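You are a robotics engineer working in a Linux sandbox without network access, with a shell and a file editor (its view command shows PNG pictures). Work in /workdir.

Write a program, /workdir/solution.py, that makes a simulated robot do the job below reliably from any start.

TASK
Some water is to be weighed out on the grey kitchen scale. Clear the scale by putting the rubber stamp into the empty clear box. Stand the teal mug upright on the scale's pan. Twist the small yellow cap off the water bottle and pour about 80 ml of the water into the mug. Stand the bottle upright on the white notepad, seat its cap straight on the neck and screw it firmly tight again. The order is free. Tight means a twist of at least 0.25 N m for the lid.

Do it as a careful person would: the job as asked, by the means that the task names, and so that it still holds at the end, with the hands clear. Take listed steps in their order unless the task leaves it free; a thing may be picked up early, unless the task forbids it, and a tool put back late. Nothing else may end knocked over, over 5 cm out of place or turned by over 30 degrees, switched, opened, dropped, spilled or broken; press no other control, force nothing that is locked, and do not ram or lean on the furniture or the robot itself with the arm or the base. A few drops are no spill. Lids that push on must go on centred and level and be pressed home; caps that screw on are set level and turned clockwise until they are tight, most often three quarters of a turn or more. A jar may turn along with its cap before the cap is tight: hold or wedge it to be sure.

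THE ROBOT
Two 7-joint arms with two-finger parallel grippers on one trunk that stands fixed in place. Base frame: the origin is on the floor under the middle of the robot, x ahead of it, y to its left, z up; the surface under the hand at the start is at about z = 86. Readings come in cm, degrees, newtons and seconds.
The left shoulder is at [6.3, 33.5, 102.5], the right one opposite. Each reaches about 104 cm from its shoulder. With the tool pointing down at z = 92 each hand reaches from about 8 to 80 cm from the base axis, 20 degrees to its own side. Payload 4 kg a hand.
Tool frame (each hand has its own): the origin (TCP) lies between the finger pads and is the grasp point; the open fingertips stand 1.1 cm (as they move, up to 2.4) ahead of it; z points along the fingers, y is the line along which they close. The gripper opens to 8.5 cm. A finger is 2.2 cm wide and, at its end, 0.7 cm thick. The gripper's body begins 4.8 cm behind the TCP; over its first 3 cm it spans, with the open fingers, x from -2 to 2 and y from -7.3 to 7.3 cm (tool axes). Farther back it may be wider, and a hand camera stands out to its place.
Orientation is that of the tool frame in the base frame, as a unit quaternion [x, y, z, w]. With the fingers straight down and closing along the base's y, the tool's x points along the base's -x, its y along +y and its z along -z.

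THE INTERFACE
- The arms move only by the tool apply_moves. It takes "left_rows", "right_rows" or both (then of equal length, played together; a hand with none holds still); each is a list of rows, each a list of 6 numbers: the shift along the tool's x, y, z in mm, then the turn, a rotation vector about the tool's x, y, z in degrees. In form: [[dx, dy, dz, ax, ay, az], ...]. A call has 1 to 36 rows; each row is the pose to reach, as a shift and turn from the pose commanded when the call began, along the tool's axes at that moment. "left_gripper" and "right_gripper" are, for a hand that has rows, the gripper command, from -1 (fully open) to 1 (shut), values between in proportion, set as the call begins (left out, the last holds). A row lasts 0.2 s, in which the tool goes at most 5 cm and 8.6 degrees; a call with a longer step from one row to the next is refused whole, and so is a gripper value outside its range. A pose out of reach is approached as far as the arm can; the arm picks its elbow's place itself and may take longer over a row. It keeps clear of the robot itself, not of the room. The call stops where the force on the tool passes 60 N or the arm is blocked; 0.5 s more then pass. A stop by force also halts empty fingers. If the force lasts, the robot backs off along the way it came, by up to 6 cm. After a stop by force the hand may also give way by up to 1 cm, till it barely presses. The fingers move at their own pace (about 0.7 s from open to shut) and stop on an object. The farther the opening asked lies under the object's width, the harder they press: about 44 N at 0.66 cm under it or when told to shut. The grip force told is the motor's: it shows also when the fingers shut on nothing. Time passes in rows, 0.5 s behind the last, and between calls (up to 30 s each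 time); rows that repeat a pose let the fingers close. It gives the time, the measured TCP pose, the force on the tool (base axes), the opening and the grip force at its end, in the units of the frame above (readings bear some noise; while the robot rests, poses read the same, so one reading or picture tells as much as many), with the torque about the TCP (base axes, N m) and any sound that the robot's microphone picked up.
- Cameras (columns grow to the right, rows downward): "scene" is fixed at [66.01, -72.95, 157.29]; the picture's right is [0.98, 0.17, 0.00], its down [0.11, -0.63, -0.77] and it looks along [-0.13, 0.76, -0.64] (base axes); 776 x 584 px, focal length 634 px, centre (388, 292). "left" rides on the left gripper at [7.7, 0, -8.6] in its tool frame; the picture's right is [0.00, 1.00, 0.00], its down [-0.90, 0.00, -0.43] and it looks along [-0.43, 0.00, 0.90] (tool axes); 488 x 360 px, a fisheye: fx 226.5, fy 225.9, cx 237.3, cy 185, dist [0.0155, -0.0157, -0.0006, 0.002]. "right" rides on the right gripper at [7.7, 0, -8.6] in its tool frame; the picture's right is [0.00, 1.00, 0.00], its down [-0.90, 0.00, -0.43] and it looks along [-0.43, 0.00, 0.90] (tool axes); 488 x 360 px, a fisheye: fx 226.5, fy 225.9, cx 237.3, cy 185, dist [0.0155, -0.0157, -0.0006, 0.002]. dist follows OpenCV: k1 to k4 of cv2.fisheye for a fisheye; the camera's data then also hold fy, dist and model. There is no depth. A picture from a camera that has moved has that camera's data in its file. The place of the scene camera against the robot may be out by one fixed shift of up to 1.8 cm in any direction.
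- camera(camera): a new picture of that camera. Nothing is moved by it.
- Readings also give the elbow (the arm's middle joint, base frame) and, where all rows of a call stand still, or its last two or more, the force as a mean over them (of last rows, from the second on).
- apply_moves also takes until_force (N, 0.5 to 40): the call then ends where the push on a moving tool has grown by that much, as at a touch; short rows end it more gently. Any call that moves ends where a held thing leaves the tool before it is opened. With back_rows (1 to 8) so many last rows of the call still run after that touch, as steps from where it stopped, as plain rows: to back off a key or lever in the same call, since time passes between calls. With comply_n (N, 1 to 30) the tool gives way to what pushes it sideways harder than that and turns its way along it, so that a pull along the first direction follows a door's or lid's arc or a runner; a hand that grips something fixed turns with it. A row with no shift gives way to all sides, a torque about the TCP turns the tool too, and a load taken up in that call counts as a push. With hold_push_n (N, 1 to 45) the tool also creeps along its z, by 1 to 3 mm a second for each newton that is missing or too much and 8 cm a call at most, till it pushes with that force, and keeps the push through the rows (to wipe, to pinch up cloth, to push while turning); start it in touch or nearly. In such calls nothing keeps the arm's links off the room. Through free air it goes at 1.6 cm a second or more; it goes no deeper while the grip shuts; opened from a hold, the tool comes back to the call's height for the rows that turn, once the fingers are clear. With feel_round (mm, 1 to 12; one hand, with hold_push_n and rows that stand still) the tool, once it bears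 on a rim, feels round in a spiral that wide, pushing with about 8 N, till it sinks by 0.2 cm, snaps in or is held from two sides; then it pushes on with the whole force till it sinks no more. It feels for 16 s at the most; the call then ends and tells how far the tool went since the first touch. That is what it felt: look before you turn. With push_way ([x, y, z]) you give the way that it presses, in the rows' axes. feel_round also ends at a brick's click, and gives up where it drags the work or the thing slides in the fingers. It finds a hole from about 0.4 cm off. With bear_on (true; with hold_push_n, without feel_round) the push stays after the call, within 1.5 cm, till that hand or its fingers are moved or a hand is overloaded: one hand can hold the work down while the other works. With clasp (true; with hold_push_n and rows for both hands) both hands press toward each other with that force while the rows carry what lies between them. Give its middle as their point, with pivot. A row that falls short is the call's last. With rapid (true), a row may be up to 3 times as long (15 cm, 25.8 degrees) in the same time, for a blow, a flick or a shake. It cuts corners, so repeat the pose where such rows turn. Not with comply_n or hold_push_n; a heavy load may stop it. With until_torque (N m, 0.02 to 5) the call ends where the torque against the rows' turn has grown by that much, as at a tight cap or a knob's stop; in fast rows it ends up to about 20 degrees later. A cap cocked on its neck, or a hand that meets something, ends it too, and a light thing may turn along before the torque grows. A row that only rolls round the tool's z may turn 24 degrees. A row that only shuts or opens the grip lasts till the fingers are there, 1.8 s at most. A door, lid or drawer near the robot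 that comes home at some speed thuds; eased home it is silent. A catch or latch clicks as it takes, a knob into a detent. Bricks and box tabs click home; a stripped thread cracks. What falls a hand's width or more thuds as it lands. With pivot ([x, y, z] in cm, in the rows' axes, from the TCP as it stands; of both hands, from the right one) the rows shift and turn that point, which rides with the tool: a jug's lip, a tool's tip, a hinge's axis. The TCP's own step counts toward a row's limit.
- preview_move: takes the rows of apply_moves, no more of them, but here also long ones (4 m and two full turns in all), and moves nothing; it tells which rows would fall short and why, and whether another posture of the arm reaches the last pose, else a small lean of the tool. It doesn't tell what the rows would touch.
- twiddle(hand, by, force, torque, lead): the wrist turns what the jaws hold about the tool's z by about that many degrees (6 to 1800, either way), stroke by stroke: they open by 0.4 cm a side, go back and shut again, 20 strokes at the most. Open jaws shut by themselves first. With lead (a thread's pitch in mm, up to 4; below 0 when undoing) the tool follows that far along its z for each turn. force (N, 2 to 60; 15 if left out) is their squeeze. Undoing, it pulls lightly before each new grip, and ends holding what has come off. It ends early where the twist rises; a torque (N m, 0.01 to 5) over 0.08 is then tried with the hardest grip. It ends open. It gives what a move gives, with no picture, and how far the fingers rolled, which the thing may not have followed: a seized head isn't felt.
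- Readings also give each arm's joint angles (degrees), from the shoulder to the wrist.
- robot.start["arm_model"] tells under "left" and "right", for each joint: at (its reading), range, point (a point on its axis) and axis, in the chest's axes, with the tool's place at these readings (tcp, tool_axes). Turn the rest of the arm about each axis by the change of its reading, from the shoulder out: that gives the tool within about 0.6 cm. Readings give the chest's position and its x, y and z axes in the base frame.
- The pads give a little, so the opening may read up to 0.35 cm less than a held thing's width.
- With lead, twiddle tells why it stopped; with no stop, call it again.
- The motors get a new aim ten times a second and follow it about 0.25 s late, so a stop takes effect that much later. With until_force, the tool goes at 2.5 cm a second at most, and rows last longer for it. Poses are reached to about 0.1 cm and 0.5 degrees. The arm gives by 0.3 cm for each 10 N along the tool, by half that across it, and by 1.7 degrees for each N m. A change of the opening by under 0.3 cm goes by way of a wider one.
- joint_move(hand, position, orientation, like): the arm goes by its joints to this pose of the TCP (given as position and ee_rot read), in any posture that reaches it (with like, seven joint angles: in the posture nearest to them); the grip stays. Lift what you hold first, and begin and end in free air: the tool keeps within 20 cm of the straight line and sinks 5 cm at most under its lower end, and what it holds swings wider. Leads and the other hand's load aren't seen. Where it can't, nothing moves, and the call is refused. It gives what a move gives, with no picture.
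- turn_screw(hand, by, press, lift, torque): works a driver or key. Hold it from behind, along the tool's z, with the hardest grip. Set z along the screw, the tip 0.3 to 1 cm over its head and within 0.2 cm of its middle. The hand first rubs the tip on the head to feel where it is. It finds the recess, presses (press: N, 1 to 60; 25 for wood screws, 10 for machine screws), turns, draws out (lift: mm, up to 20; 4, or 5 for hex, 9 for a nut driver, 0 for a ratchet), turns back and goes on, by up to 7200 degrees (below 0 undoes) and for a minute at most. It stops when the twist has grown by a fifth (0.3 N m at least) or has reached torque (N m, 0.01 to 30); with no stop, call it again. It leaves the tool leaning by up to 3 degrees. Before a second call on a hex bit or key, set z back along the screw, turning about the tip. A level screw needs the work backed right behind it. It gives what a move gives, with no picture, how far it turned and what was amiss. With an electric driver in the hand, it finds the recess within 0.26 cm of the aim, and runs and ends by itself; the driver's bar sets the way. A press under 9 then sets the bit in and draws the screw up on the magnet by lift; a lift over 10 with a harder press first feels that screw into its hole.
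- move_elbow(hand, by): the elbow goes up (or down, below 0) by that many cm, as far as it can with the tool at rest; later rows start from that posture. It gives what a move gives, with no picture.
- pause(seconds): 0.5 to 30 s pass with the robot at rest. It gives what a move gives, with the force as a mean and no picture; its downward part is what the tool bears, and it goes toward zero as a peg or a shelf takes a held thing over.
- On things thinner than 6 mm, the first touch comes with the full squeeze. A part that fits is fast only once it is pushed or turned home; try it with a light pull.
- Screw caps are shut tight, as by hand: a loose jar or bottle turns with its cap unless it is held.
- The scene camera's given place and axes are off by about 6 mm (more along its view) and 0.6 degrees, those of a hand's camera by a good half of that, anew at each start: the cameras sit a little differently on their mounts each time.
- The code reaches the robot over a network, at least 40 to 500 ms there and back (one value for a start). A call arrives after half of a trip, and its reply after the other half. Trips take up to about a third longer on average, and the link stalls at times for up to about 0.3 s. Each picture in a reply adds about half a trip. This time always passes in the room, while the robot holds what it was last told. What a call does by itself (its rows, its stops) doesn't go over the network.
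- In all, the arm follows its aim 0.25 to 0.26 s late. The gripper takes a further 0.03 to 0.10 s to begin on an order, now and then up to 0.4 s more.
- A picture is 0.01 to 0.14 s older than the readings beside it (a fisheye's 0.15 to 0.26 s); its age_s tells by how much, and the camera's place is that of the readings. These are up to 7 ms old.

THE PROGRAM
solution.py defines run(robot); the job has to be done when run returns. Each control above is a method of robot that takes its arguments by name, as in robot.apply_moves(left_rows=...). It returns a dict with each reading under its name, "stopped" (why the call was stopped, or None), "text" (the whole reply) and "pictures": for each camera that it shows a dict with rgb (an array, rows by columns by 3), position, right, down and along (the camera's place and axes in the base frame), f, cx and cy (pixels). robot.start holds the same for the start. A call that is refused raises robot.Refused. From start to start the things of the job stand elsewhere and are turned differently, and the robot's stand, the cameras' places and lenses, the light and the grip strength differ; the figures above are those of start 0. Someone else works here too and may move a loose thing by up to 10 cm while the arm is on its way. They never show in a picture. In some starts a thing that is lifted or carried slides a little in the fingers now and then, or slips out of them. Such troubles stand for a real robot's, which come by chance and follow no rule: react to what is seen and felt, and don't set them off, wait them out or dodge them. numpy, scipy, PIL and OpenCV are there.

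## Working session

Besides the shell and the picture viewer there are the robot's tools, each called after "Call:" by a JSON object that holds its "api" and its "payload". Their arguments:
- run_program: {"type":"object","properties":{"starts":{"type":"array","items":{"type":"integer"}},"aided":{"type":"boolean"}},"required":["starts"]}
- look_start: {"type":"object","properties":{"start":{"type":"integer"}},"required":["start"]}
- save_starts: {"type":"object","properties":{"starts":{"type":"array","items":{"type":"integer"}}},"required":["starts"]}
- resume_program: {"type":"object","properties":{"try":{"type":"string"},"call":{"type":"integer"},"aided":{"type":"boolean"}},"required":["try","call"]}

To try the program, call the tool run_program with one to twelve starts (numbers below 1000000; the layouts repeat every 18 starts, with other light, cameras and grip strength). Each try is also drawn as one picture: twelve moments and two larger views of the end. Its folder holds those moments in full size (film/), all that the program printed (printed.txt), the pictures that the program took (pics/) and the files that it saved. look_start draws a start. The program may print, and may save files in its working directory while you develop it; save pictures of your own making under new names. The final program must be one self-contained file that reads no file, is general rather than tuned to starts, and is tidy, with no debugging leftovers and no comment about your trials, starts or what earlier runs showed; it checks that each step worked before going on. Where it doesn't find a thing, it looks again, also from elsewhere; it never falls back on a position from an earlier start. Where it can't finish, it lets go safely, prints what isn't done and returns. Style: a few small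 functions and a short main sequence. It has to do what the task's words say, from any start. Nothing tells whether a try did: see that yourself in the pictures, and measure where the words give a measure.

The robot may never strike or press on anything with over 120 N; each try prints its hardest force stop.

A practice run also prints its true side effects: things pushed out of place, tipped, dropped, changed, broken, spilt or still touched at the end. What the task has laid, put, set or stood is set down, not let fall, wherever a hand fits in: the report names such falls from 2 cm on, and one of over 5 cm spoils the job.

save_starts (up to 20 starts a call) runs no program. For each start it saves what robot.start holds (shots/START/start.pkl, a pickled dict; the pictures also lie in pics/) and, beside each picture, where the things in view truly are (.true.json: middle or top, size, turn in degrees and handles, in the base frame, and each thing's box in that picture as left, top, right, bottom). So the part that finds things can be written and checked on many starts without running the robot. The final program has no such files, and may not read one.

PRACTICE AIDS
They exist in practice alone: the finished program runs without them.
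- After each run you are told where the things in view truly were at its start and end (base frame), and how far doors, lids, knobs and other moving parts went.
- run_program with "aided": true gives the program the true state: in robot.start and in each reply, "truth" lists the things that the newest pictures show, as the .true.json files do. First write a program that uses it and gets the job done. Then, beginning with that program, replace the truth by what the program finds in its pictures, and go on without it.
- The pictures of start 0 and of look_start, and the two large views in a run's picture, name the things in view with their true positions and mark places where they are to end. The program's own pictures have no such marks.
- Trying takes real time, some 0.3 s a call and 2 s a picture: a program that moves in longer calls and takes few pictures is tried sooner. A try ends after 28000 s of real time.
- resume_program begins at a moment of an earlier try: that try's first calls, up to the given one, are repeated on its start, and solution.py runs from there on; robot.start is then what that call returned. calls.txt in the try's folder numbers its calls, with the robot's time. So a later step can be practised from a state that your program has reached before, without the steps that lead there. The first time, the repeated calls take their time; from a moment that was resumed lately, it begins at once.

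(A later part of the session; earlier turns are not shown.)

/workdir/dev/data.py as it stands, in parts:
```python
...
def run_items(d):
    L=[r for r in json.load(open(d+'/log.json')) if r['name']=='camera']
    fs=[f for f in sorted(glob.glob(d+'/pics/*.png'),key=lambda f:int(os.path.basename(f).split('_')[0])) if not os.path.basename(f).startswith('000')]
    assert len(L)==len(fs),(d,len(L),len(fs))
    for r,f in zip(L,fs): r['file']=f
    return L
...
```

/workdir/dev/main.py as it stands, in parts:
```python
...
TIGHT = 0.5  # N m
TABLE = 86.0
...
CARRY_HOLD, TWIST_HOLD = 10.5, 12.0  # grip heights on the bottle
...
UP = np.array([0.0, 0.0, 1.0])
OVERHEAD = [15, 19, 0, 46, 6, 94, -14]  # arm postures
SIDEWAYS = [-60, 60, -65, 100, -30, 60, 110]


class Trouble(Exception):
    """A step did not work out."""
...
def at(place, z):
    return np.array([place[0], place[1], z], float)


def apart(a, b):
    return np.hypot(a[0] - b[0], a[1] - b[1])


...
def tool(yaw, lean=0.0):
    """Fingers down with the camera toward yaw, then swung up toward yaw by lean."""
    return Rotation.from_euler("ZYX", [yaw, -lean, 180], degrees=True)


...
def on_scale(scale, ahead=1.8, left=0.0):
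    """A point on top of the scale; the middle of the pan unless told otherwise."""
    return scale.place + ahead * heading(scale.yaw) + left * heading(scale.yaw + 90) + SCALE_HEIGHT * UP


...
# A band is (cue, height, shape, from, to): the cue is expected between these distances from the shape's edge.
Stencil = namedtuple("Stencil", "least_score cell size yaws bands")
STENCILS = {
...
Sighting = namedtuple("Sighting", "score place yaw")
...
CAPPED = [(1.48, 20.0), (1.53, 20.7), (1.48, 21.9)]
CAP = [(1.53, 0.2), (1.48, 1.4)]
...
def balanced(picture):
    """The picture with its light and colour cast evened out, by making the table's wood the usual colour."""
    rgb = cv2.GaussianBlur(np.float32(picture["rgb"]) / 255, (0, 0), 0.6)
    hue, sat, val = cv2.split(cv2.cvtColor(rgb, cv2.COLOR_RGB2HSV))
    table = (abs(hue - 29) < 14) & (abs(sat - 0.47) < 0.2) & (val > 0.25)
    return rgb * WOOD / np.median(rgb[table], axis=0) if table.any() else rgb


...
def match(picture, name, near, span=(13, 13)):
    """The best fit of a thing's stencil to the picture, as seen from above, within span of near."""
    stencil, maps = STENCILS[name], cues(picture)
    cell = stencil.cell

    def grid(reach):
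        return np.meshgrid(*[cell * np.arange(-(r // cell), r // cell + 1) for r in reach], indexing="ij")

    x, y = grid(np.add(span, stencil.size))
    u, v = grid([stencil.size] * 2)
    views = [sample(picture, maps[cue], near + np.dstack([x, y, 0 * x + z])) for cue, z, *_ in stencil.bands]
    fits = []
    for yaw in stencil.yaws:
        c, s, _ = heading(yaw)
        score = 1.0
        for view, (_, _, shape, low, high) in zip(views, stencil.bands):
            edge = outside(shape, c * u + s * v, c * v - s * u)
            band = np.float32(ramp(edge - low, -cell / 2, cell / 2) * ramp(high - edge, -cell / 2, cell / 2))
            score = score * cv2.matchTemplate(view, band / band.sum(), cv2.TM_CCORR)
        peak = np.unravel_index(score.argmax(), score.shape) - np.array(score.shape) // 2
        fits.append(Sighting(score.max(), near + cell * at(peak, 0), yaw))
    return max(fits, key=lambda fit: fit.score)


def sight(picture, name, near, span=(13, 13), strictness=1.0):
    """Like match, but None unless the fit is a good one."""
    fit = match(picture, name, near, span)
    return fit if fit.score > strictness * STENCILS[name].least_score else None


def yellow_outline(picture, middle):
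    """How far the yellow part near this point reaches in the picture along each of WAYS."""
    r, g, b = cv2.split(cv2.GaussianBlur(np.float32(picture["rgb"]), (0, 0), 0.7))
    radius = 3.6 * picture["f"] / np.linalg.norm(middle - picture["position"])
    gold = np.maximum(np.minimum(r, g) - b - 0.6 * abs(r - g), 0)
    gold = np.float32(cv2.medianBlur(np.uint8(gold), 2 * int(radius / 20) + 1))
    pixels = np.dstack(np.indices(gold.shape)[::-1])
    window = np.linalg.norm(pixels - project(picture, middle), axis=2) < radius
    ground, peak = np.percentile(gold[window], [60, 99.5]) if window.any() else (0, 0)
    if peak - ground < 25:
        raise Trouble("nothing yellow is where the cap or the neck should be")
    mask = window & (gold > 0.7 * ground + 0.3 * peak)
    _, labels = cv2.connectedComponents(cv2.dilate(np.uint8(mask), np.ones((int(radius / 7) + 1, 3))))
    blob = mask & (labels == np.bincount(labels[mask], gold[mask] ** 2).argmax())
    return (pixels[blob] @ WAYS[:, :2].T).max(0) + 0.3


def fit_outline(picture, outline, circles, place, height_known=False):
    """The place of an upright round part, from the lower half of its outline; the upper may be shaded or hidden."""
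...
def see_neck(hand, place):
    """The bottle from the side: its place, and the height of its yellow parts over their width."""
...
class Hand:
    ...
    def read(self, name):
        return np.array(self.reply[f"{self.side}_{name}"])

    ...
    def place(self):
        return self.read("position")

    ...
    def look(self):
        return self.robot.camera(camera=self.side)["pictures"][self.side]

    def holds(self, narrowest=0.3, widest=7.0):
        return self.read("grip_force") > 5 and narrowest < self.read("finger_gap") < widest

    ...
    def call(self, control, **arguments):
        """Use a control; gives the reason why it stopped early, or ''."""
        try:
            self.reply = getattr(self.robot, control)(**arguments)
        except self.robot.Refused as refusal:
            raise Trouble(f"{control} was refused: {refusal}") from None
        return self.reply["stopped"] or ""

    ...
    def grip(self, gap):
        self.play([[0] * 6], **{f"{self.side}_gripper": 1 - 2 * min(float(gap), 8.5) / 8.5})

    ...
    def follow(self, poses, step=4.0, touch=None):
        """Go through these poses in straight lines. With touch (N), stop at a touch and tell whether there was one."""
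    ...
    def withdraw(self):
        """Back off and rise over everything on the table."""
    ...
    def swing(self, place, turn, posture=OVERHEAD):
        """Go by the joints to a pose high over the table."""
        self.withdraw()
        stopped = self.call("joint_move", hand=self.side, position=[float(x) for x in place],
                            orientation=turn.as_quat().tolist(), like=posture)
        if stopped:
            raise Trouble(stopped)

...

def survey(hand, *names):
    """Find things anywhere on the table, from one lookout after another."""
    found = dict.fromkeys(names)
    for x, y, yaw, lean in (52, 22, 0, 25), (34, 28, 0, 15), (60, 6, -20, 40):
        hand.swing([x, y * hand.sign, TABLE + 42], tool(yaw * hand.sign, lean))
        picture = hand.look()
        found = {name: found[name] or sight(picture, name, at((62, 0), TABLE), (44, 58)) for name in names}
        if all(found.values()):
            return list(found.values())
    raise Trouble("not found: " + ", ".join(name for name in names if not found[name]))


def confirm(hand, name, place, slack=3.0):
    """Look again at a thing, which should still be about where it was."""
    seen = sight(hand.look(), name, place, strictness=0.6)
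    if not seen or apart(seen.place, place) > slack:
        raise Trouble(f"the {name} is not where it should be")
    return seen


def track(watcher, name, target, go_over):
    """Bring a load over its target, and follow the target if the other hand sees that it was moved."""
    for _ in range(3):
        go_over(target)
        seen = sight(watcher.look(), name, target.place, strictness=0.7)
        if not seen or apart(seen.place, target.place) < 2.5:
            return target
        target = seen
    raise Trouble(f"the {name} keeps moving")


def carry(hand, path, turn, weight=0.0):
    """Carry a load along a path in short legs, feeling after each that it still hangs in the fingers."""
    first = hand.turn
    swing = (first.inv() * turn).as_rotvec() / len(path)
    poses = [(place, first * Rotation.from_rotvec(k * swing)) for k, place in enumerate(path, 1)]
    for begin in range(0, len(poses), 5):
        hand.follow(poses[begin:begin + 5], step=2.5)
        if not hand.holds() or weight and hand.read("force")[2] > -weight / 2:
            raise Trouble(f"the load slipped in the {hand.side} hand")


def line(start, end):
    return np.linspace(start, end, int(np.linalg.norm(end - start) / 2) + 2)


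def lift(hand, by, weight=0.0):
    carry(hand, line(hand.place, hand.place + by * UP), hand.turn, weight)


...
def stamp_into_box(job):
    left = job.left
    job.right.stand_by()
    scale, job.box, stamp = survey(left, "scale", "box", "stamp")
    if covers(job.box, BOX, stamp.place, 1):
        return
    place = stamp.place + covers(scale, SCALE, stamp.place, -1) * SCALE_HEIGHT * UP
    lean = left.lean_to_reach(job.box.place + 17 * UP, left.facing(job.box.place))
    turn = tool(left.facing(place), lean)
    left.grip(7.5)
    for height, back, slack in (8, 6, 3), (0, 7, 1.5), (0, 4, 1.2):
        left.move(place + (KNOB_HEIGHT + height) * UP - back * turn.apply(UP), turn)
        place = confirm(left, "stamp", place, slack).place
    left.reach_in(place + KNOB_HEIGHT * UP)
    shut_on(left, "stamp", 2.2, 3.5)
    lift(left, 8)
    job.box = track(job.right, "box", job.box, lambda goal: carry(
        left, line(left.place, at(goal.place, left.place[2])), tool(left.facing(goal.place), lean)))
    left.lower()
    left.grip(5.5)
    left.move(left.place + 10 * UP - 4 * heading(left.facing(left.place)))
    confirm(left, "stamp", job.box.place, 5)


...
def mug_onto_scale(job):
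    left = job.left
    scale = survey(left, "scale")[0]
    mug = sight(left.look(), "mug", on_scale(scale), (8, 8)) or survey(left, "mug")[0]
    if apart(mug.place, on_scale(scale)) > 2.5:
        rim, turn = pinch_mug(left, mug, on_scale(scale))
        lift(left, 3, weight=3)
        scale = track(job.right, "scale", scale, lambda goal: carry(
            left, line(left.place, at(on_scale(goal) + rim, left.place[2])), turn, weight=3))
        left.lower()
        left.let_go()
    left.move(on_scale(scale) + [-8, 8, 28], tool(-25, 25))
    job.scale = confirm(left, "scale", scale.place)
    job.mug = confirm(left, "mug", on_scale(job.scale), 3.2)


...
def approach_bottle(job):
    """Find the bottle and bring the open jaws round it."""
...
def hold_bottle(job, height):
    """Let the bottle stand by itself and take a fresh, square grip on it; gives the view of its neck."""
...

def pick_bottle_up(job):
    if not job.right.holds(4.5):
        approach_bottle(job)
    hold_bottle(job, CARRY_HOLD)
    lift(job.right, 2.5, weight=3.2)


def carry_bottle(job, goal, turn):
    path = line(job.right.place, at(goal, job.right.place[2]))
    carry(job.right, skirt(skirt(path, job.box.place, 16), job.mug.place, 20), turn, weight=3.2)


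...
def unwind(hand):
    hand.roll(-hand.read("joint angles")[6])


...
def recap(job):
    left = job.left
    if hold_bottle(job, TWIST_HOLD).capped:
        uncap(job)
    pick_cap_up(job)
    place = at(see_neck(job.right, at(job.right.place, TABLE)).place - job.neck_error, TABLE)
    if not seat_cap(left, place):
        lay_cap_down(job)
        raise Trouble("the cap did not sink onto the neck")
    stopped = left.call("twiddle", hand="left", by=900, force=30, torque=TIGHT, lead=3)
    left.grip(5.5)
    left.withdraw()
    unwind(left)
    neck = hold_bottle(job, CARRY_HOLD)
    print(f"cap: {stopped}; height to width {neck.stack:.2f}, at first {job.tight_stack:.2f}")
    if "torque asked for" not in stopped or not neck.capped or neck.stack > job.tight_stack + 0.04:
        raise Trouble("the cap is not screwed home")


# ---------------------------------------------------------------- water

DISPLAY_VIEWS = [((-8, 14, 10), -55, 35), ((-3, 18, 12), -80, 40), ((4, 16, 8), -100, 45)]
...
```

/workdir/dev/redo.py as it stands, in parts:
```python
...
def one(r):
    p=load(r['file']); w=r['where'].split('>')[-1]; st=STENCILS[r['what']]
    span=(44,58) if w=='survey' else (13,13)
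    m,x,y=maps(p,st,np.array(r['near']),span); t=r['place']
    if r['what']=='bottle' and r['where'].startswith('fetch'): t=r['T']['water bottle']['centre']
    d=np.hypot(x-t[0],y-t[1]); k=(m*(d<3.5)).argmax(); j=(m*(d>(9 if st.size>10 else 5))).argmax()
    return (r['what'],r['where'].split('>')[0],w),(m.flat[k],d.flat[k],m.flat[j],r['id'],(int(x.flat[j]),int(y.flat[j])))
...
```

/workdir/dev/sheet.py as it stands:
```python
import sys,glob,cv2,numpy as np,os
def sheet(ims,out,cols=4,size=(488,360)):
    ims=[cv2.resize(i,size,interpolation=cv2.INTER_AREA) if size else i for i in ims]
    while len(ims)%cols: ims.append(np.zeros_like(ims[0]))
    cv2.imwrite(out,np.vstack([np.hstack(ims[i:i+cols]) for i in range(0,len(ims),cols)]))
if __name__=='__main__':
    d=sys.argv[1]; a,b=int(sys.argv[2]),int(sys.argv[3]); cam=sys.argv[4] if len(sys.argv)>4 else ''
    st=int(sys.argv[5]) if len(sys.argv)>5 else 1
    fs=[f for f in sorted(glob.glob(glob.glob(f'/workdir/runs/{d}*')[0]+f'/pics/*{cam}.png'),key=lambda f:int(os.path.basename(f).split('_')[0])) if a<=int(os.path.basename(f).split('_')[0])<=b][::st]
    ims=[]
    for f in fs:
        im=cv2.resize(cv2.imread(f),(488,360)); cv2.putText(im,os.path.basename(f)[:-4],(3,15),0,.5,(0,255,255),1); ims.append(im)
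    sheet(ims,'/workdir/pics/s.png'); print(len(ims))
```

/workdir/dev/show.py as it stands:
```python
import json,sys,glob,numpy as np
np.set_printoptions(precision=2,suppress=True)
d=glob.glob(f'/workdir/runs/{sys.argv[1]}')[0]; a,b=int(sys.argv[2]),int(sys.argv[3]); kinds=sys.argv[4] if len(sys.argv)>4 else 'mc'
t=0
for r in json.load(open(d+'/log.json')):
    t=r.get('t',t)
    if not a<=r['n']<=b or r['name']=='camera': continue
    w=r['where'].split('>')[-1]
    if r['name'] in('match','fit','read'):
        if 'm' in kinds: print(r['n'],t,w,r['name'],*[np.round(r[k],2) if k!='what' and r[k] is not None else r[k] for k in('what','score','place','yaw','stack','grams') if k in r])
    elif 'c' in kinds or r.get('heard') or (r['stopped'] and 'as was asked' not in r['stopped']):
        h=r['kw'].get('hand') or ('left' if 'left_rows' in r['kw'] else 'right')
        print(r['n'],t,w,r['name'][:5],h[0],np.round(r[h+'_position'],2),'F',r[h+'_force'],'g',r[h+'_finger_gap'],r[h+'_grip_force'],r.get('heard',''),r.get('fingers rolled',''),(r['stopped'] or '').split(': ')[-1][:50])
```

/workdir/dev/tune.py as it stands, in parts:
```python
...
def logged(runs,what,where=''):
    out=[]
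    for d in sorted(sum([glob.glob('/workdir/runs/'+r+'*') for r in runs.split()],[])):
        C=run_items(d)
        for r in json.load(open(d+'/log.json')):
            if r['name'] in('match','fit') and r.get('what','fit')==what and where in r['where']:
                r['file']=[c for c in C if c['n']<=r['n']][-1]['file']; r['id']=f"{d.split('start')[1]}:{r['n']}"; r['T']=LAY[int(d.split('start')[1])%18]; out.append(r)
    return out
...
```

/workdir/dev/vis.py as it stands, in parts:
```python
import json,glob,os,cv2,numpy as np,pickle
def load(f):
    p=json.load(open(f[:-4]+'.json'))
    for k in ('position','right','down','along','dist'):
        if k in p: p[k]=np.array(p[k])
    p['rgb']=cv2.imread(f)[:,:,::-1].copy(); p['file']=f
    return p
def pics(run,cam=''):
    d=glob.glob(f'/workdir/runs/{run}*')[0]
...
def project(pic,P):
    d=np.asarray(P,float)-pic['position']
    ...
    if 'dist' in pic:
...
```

View /workdir/pics/s.png

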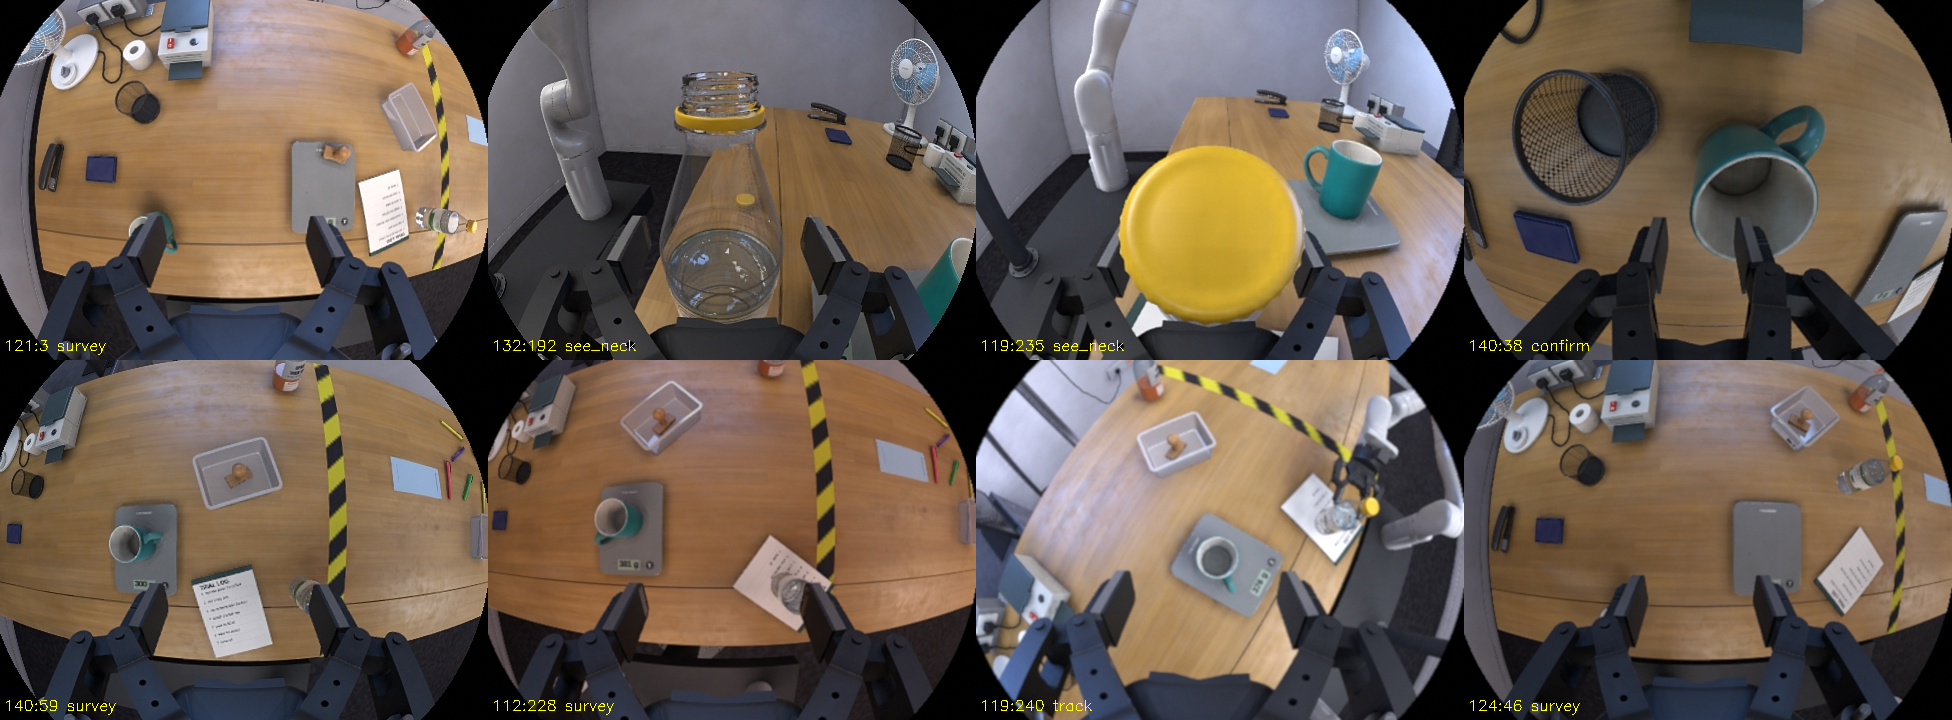

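```bash
cd /workdir/dev; python3 show.py 013_start119 239 244 c; python3 show.py 013_start118 117 121 c; python3 - <<'E'
import json,glob,numpy as np
for d in sorted(glob.glob('/workdir/runs/0[01][039]*')):
    if '/003' in d: continue
    L=[r for r in json.load(open(d+'/log.json')) if 'kw' in r]; o=[]
    for r in L:
        if r['kw'].get('until_force') and r['stopped']:
            h='left' if 'left_rows' in r['kw'] else 'right'; o.append(f"{h[0]}{r[h+'_position'][2]-86:.1f}")
    print(d[-3:],*o,end=' | ' if int(d[-1])%2 else '\n')
L=json.load(open('/workdir/runs/013_start119/log.json')); print()
for r in L:
    if 'kw' in r and r['n'] in(227,228,229,232,237,238,239,241): print(r['n'],r['right_torque'],end=' ')
E
python3 - <<'E'
import cv2,glob
from sheet import sheet
from data import run_items
C=run_items('/workdir/runs/013_start119'); f=[r for r in C if r['n']==240][0]['file']
fs=sorted(glob.glob('/workdir/runs/013_start119/film/*')); print(fs[-5:])
sheet([cv2.resize(cv2.imread(f)[50:220,270:460],None,fx=3,fy=3,interpolation=cv2.INTER_CUBIC)]+[cv2.imread(x) for x in fs[-2:]],'../pics/s.png',3,(488,400))
E
```

```text
239 396.5 carry apply r [ 37.5  -17.09  98.98] F [-0.3, 0.6, -3.7] g 5.47 36.0   
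241 398.3 bottle_onto_notepad apply r [ 37.53 -17.07  98.57] F [0.7, -0.1, -3.7] g 5.47 36.3   the force on the tool changed by as much as was as
242 399.6 bottle_onto_notepad apply r [ 37.53 -17.08  98.59] F [0.5, 0.0, 0.0] g 8.13 0.0   
243 401.3 bottle_onto_notepad apply r [ 37.39 -24.85  99.78] F [-0.5, -0.1, 0.4] g 8.13 0.0   
244 403.0 bottle_onto_notepad apply r [ 37.42 -25.   116.88] F [0.3, -0.8, -0.4] g 8.13 0.1   
117 216.8 hold_bottle apply r [45.92  5.93 96.57] F [0.1, -0.3, -0.3] g 8.52 0.1   
118 218.7 shut_on apply r [45.81  5.89 96.64] F [-1.3, -2.1, 2.3] g 5.84 43.6   
119 220.6 carry apply r [45.93  6.05 99.16] F [-0.1, 0.3, 0.2] g 5.84 44.1   
120 221.9 free apply l [47.71 20.73 97.71] F [0.3, 0.2, -0.3] g 8.4 0.1   
121 223.5 free apply l [ 45.06  24.41 104.34] F [0.3, 0.3, -0.7] g 8.4 0.0   
100 l6.7 l8.6 l10.7 r10.6 l2.4 r12.0 r10.5 r12.0 r11.9
101 l6.5 l10.6 r10.5 l2.4 r12.0 r10.5 r12.0 r11.4 | 103 l6.3 l10.7 r10.5 l2.3 r12.0 r10.5 r12.0 r11.2 | 107 l6.6 l10.3 r10.4 l2.4 r12.1 r10.7 r11.9 r11.4 | 108 l6.6 l10.5 r10.5 l2.3 r11.9
109 l6.5 l11.1 r10.4 l2.5 r11.9 r11.4 r12.0 r10.7 r11.8 | 110 l6.4 l10.7 r10.5 l2.3 r12.0 r10.6 r12.0 r10.5 r11.3
111 l6.5 l10.5 r10.5 l2.4 r12.0 r10.6 r12.1 r10.5 r11.3 | 112 l6.5 l10.6
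113 l6.6 | 114 l6.8
115 l6.6 l10.7 r11.2 l2.3 r12.1 | 116 l6.7 l10.7 r10.6 l2.3 r12.1 r10.5 r11.9 r10.5 r11.4
117 l6.5 l10.8 r10.6 l2.3 r11.9 r10.4 | 120 l6.5 l10.6 r10.6 l2.3 r12.0 r10.6 r12.0 r10.6 r12.9 r11.3
122 l6.4 l10.6 r10.5 l2.4 r12.1
112 l6.6 l10.6 r10.5 l2.3 r12.0 r10.5 r11.9 r10.5 r11.2
113 l6.5 l10.7 r10.4 l2.4 r12.0 r10.6 r11.9 r12.0 r10.5 r11.4 | 118 l6.7 l11.0 r10.7 l2.3 r12.0 r13.2 r10.5 r12.0 r10.5 r11.4
119 l6.6 l11.1 r10.5 l2.4 r12.1 r11.1 r11.9 r10.6 r13.4 r12.6 | 121 l6.6 l10.9 r10.6 l2.4 r12.1 r10.5 r12.1 r12.1 r12.1 r12.0 | 123 l6.7 l10.3 r10.6 l2.3 r12.0 r10.7 r12.1 r10.5 r11.3 | 124 l6.6 l10.7 r10.5 l2.4 r12.0 r10.7 r12.0 r10.6 r11.3
126 l6.5 l10.7 r10.7 l2.4 r12.1 r10.5 r12.1 r10.5 r11.8
132 l6.4 l10.2 r10.5 l2.4 r12.0 r10.3 r11.9 r12.0 r10.7 r11.3
133 l6.4 l10.8 r10.6 l2.4 r12.0 r10.7 r12.0 r12.0 r12.0 r12.1 | 135 l6.7 l10.7 r10.5 l2.4 r12.1 r10.4 r12.0 r10.6 r11.3 | 140 l6.5 l10.7 r10.5 l2.4 r12.0 r10.7 r12.1 r10.5 r11.3

227 [-0.03, 0.0, 0.02] 228 [-0.03, -0.01, -0.01] 229 [0.22, 0.27, 0.07] 232 [0.06, 0.16, 0.01] 237 [-0.03, -0.16, -0.04] 238 [-0.18, -0.02, 0.01] 239 [-0.08, -0.02, -0.04] 241 [-0.07, -0.01, 0.03] ['/workdir/runs/013_start119/film/07_166s.png', '/workdir/runs/013_start119/film/08_228s.png', '/workdir/runs/013_start119/film/09_269s.png', '/workdir/runs/013_start119/film/10_360s.png', '/workdir/runs/013_start119/film/11_414s.png']
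```

View /workdir/pics/s.png

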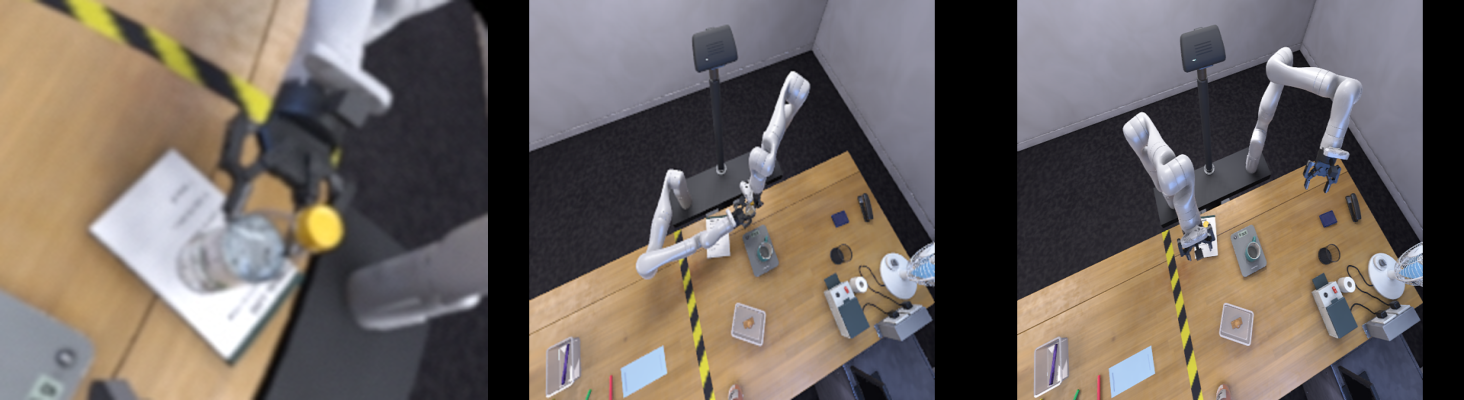

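```bash
cd /workdir; python3 - <<'E'
s=open('dev/main.py').read()
def rep(a,b,n=1):
    global s
    assert s.count(a)==n,(a,s.count(a))
    s=s.replace(a,b)
rep('"least_score cell size yaws bands"','"clear_score cell size yaws bands"')
for k,a,b in ('scale','0.32','0.4'),('notepad','0.24','0.26'),('box','0.135','0.15'),('mug','0.3','0.33'),('stamp','0.33','0.4'),('bottle','0.18','0.3'),('cap','0.3','0.5'):
    rep(f'"{k}": Stencil({a},',f'"{k}": Stencil({b},')
rep('''as seen from above, within span of near."""''','''as seen from above; a score of 1 or more is a clear one."""''')
rep('Sighting(score.max(), near','Sighting(score.max() / stencil.clear_score, near')
a=s.index('def sight('); b=s.index('def yellow_outline(')
s=s[:a]+'''def sight(picture, name, near, span=(13, 13), least=1.0):
    """Like match, but None unless the fit scores at least this much."""
    fit = match(picture, name, near, span)
    return fit if fit.score >= least else None


'''+s[b:]
rep('strictness=0.6','least=0.4'); rep('strictness=0.7','least=0.7')
rep('on_scale(scale), (8, 8))','on_scale(scale), (8, 8), least=0.8)')
a=s.index('def survey('); b=s.index('def confirm(')
s=s[:a]+'''def survey(hand, *names):
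    """Find things anywhere on the table: each by one clear sighting, or by faint ones that agree from two lookouts."""
    found, sightings = {}, {name: [] for name in names}
    for x, y, yaw, lean in LOOKOUTS:
        hand.swing([x, y * hand.sign, TABLE + 42], tool(yaw * hand.sign, lean))
        picture = hand.look()
        for name in [name for name in names if name not in found]:
            seen = sight(picture, name, at((62, 0), TABLE), (44, 58), least=0.6)
            if seen and (seen.score >= 1 or any(apart(seen.place, old.place) < 2.5 for old in sightings[name])):
                found[name] = seen
            elif seen:
                sightings[name].append(seen)
        if len(found) == len(names):
            return [found[name] for name in names]
    raise Trouble("not found: " + ", ".join(name for name in names if name not in found))


'''+s[b:]
rep('''SIDEWAYS = [-60, 60, -65, 100, -30, 60, 110]
''','''SIDEWAYS = [-60, 60, -65, 100, -30, 60, 110]
LOOKOUTS = [(52, 22, 0, 25), (34, 28, 0, 15), (60, 6, -20, 40), (36, 12, 10, 20)]  # x, y, yaw, lean for the left hand
''')
rep('''    r, g, b = cv2.split(cv2.GaussianBlur(np.float32(picture["rgb"]), (0, 0), 0.7))
''','''    r, g, b = cv2.split(255 * balanced(picture))
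''')
rep('gold = np.maximum(np.minimum(r, g) - b - 0.6 * abs(r - g), 0)','gold = np.clip(np.minimum(r, g) - 1.25 * b - 0.6 * abs(r - g), 0, 255)')
rep('''    for begin in range(0, len(poses), 5):
        hand.follow(poses[begin:begin + 5], step=2.5)
''','''    leg = 2 if weight else 6
    for begin in range(1, len(poses), leg):
        hand.follow(poses[begin:begin + leg], step=2.5)
''')
rep('np.linalg.norm(end - start) / 2) + 2)','np.linalg.norm(end - start) / 1.6) + 2)')
rep('lift(left, 8)','lift(left, TABLE + 9 - place[2])')
a=s.index('def pick_bottle_up('); b=s.index('def carry_bottle(')
s=s[:a]+'''def pick_bottle_up(job):
    """A bottle that has slid down but is still held by its body is lifted as it is: it may be standing on an edge."""
    right = job.right
    if not right.holds(4.5):
        approach_bottle(job)
    if not right.holds(5.5) or right.place[2] > TABLE + CARRY_HOLD + 3.5:
        hold_bottle(job, CARRY_HOLD)
    lift(right, 2.5, weight=3.2)


'''+s[b:]
open('dev/main.py','w').write(s)
E
cd dev; cat > y8.py <<'E'
from tune import *
import sys
res=[]; ls=M.least_squares
def spy(*a,**k):
    f=ls(*a,**k); res.append(np.sqrt(np.mean(f.fun**2))); return f
M.least_squares=spy
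Q=[]
for r in logged(sys.argv[1],'fit'):
    p=load(r['file']); n=np.array(r['near'])
    try:
        if 'see_neck' in r['where']:
            k=see_neck(SimpleNamespace(look=lambda:p),n); o=yellow_outline(p,n+20.8*UP); kind=('far ' if 'approach' in r['where'] else '')+('capped' if k.capped else 'ring'); pl=k.place; st=k.stack
        else:
            c=CAP if 'pick' in r['where'] else CAPPED; o=yellow_outline(p,n+(c[-1][1]-.7)*UP); pl=fit_outline(p,o,c,n,height_known=True); kind='top%d'%len(c); st=r['stack']
    except Trouble as t: print(r['id'],t); continue
    Q.append((kind,r['id'],res[-1]/o.mean(),st,st-r['stack'],apart(pl,r['place'])))
for kind in sorted({q[0] for q in Q}):
    q=[x for x in Q if x[0]==kind]; A=np.array([x[2:] for x in q]); print(kind,len(q),'resid,stack,dstack,shift min',A.min(0),'med',np.median(A,0),'max',A.max(0),[q[i][1] for i in A.argmax(0)])
E
python3 y8.py "010 013"
```

```text
capped 73 resid,stack,dstack,shift min [ 0.    0.71 -0.04  0.  ] med [0.01 0.8  0.   0.16] max [0.02 0.86 0.03 0.42] ['110:73', '117:71', '140:85', '132:221']
far capped 63 resid,stack,dstack,shift min [ 0.01  0.57 -0.06  0.19] med [ 0.02  0.68 -0.01  0.9 ] max [0.07 0.76 0.04 3.31] ['117:64', '122:86', '111:64', '121:82']
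far ring 1 resid,stack,dstack,shift min [ 0.1   0.34 -0.03 10.16] med [ 0.1   0.34 -0.03 10.16] max [ 0.1   0.34 -0.03 10.16] ['108:170', '108:170', '108:170', '108:170']
ring 81 resid,stack,dstack,shift min [ 0.01  0.17 -0.13  0.04] med [ 0.01  0.24 -0.03  0.23] max [0.03 0.41 0.01 0.91] ['119:235', '119:235', '118:103', '132:192']
top2 40 resid,stack,dstack,shift min [0.01 0.88 0.   0.04] med [0.02 1.02 0.   0.15] max [0.04 1.08 0.   0.34] ['121:202', '121:238', '109:176', '112:188']
top3 42 resid,stack,dstack,shift min [0.01 1.02 0.   0.02] med [0.02 1.07 0.   0.12] max [0.06 1.13 0.   0.26] ['121:108', '111:90', '108:92', '121:108']
```

```bash
cd /workdir/dev; cat > y9.py <<'E'
from tune import *
import collections
src=open('main.py').read()
R=[r for r in logged("010 013",'fit','see_neck') if r['id'] not in('108:170','119:235')]
for r in R: r['p']=load(r['file'])
for kb,th in (1.0,.3),(1.0,.38),(1.1,.3),(1.1,.22),(1.25,.15):
    G={}; exec(src.replace('1.25 * b',f'{kb} * b').replace('0.7 * ground + 0.3 * peak',f'{1-th} * ground + {th} * peak'),G)
    res=[]
    def spy(*a,**k):
        f=least_squares(*a,**k); res.append(np.sqrt(np.mean(f.fun**2))); return f
    G['least_squares']=spy; far=[];ring=[];S=collections.defaultdict(list)
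    for r in R:
        k=G['see_neck'](SimpleNamespace(look=lambda:r['p']),np.array(r['near']))
        if 'approach' in r['where']: far.append((apart(k.place,r['T']['water bottle']['centre']),k.stack))
        elif r['stack']<.5: ring.append((res[-1],k.stack))
        else: S[os.path.dirname(r['file'])].append((r['where'][:2],k.stack))
    d=[dict(v)['re']-dict(v)['un'] for v in S.values() if 're' in dict(v)]
    print(kb,th,'far err',np.percentile(np.array(far)[:,0],[50,90,100]),'min stack',round(min(f[1] for f in far),2),'ring max',np.max(ring,0),'dstack',np.percentile(d,[0,50,100]).round(3))
E
python3 y9.py
```

```text
1.0 0.3 far err [0.67 1.61 2.79] min stack 0.61 ring max [0.72 0.33] dstack [-0.04 -0.02 -0.  ]
1.0 0.38 far err [0.88 2.54 3.87] min stack 0.6 ring max [0.76 0.31] dstack [-0.04 -0.02 -0.01]
1.1 0.3 far err [0.95 2.56 3.9 ] min stack 0.6 ring max [0.7  0.32] dstack [-0.05 -0.02 -0.01]
1.1 0.22 far err [0.56 1.85 2.81] min stack 0.61 ring max [0.74 0.32] dstack [-0.04 -0.02 -0.  ]
1.25 0.15 far err [0.77 2.36 3.57] min stack 0.6 ring max [0.71 0.32] dstack [-0.04 -0.02 -0.01]
```

```bash
cd /workdir; python3 - <<'E'
s=open('dev/main.py').read()
def rep(a,b,n=1):
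    global s
    assert s.count(a)==n,(a,s.count(a))
    s=s.replace(a,b)
rep('1.25 * b','1.1 * b'); rep('0.7 * ground + 0.3 * peak','0.75 * ground + 0.25 * peak')
a=s.index('    stopped = left.call("twiddle", hand="left", by=900'); b=s.index('# ---------------------------------------------------------------- water')
s=s[:a]+'''    stopped = left.call("twiddle", hand="left", by=900, force=30, torque=TIGHT, lead=3)
    turned = left.reply["fingers rolled"]
    print(f"cap turned by {turned:.0f} degrees: {stopped}")
    left.grip(5.5)
    left.withdraw()
    unwind(left)
    neck = hold_bottle(job, CARRY_HOLD)
    if "torque asked for" not in stopped or turned < 170 or not neck.capped or neck.stack > job.tight_stack + 0.035:
        raise Trouble("the cap is not screwed home")


'''+s[b:]
open('dev/main.py','w').write(s)
E
cat dev/main.py dev/shim.py > solution.py; python3 -c "import solution"
```

```text
(no output)
```

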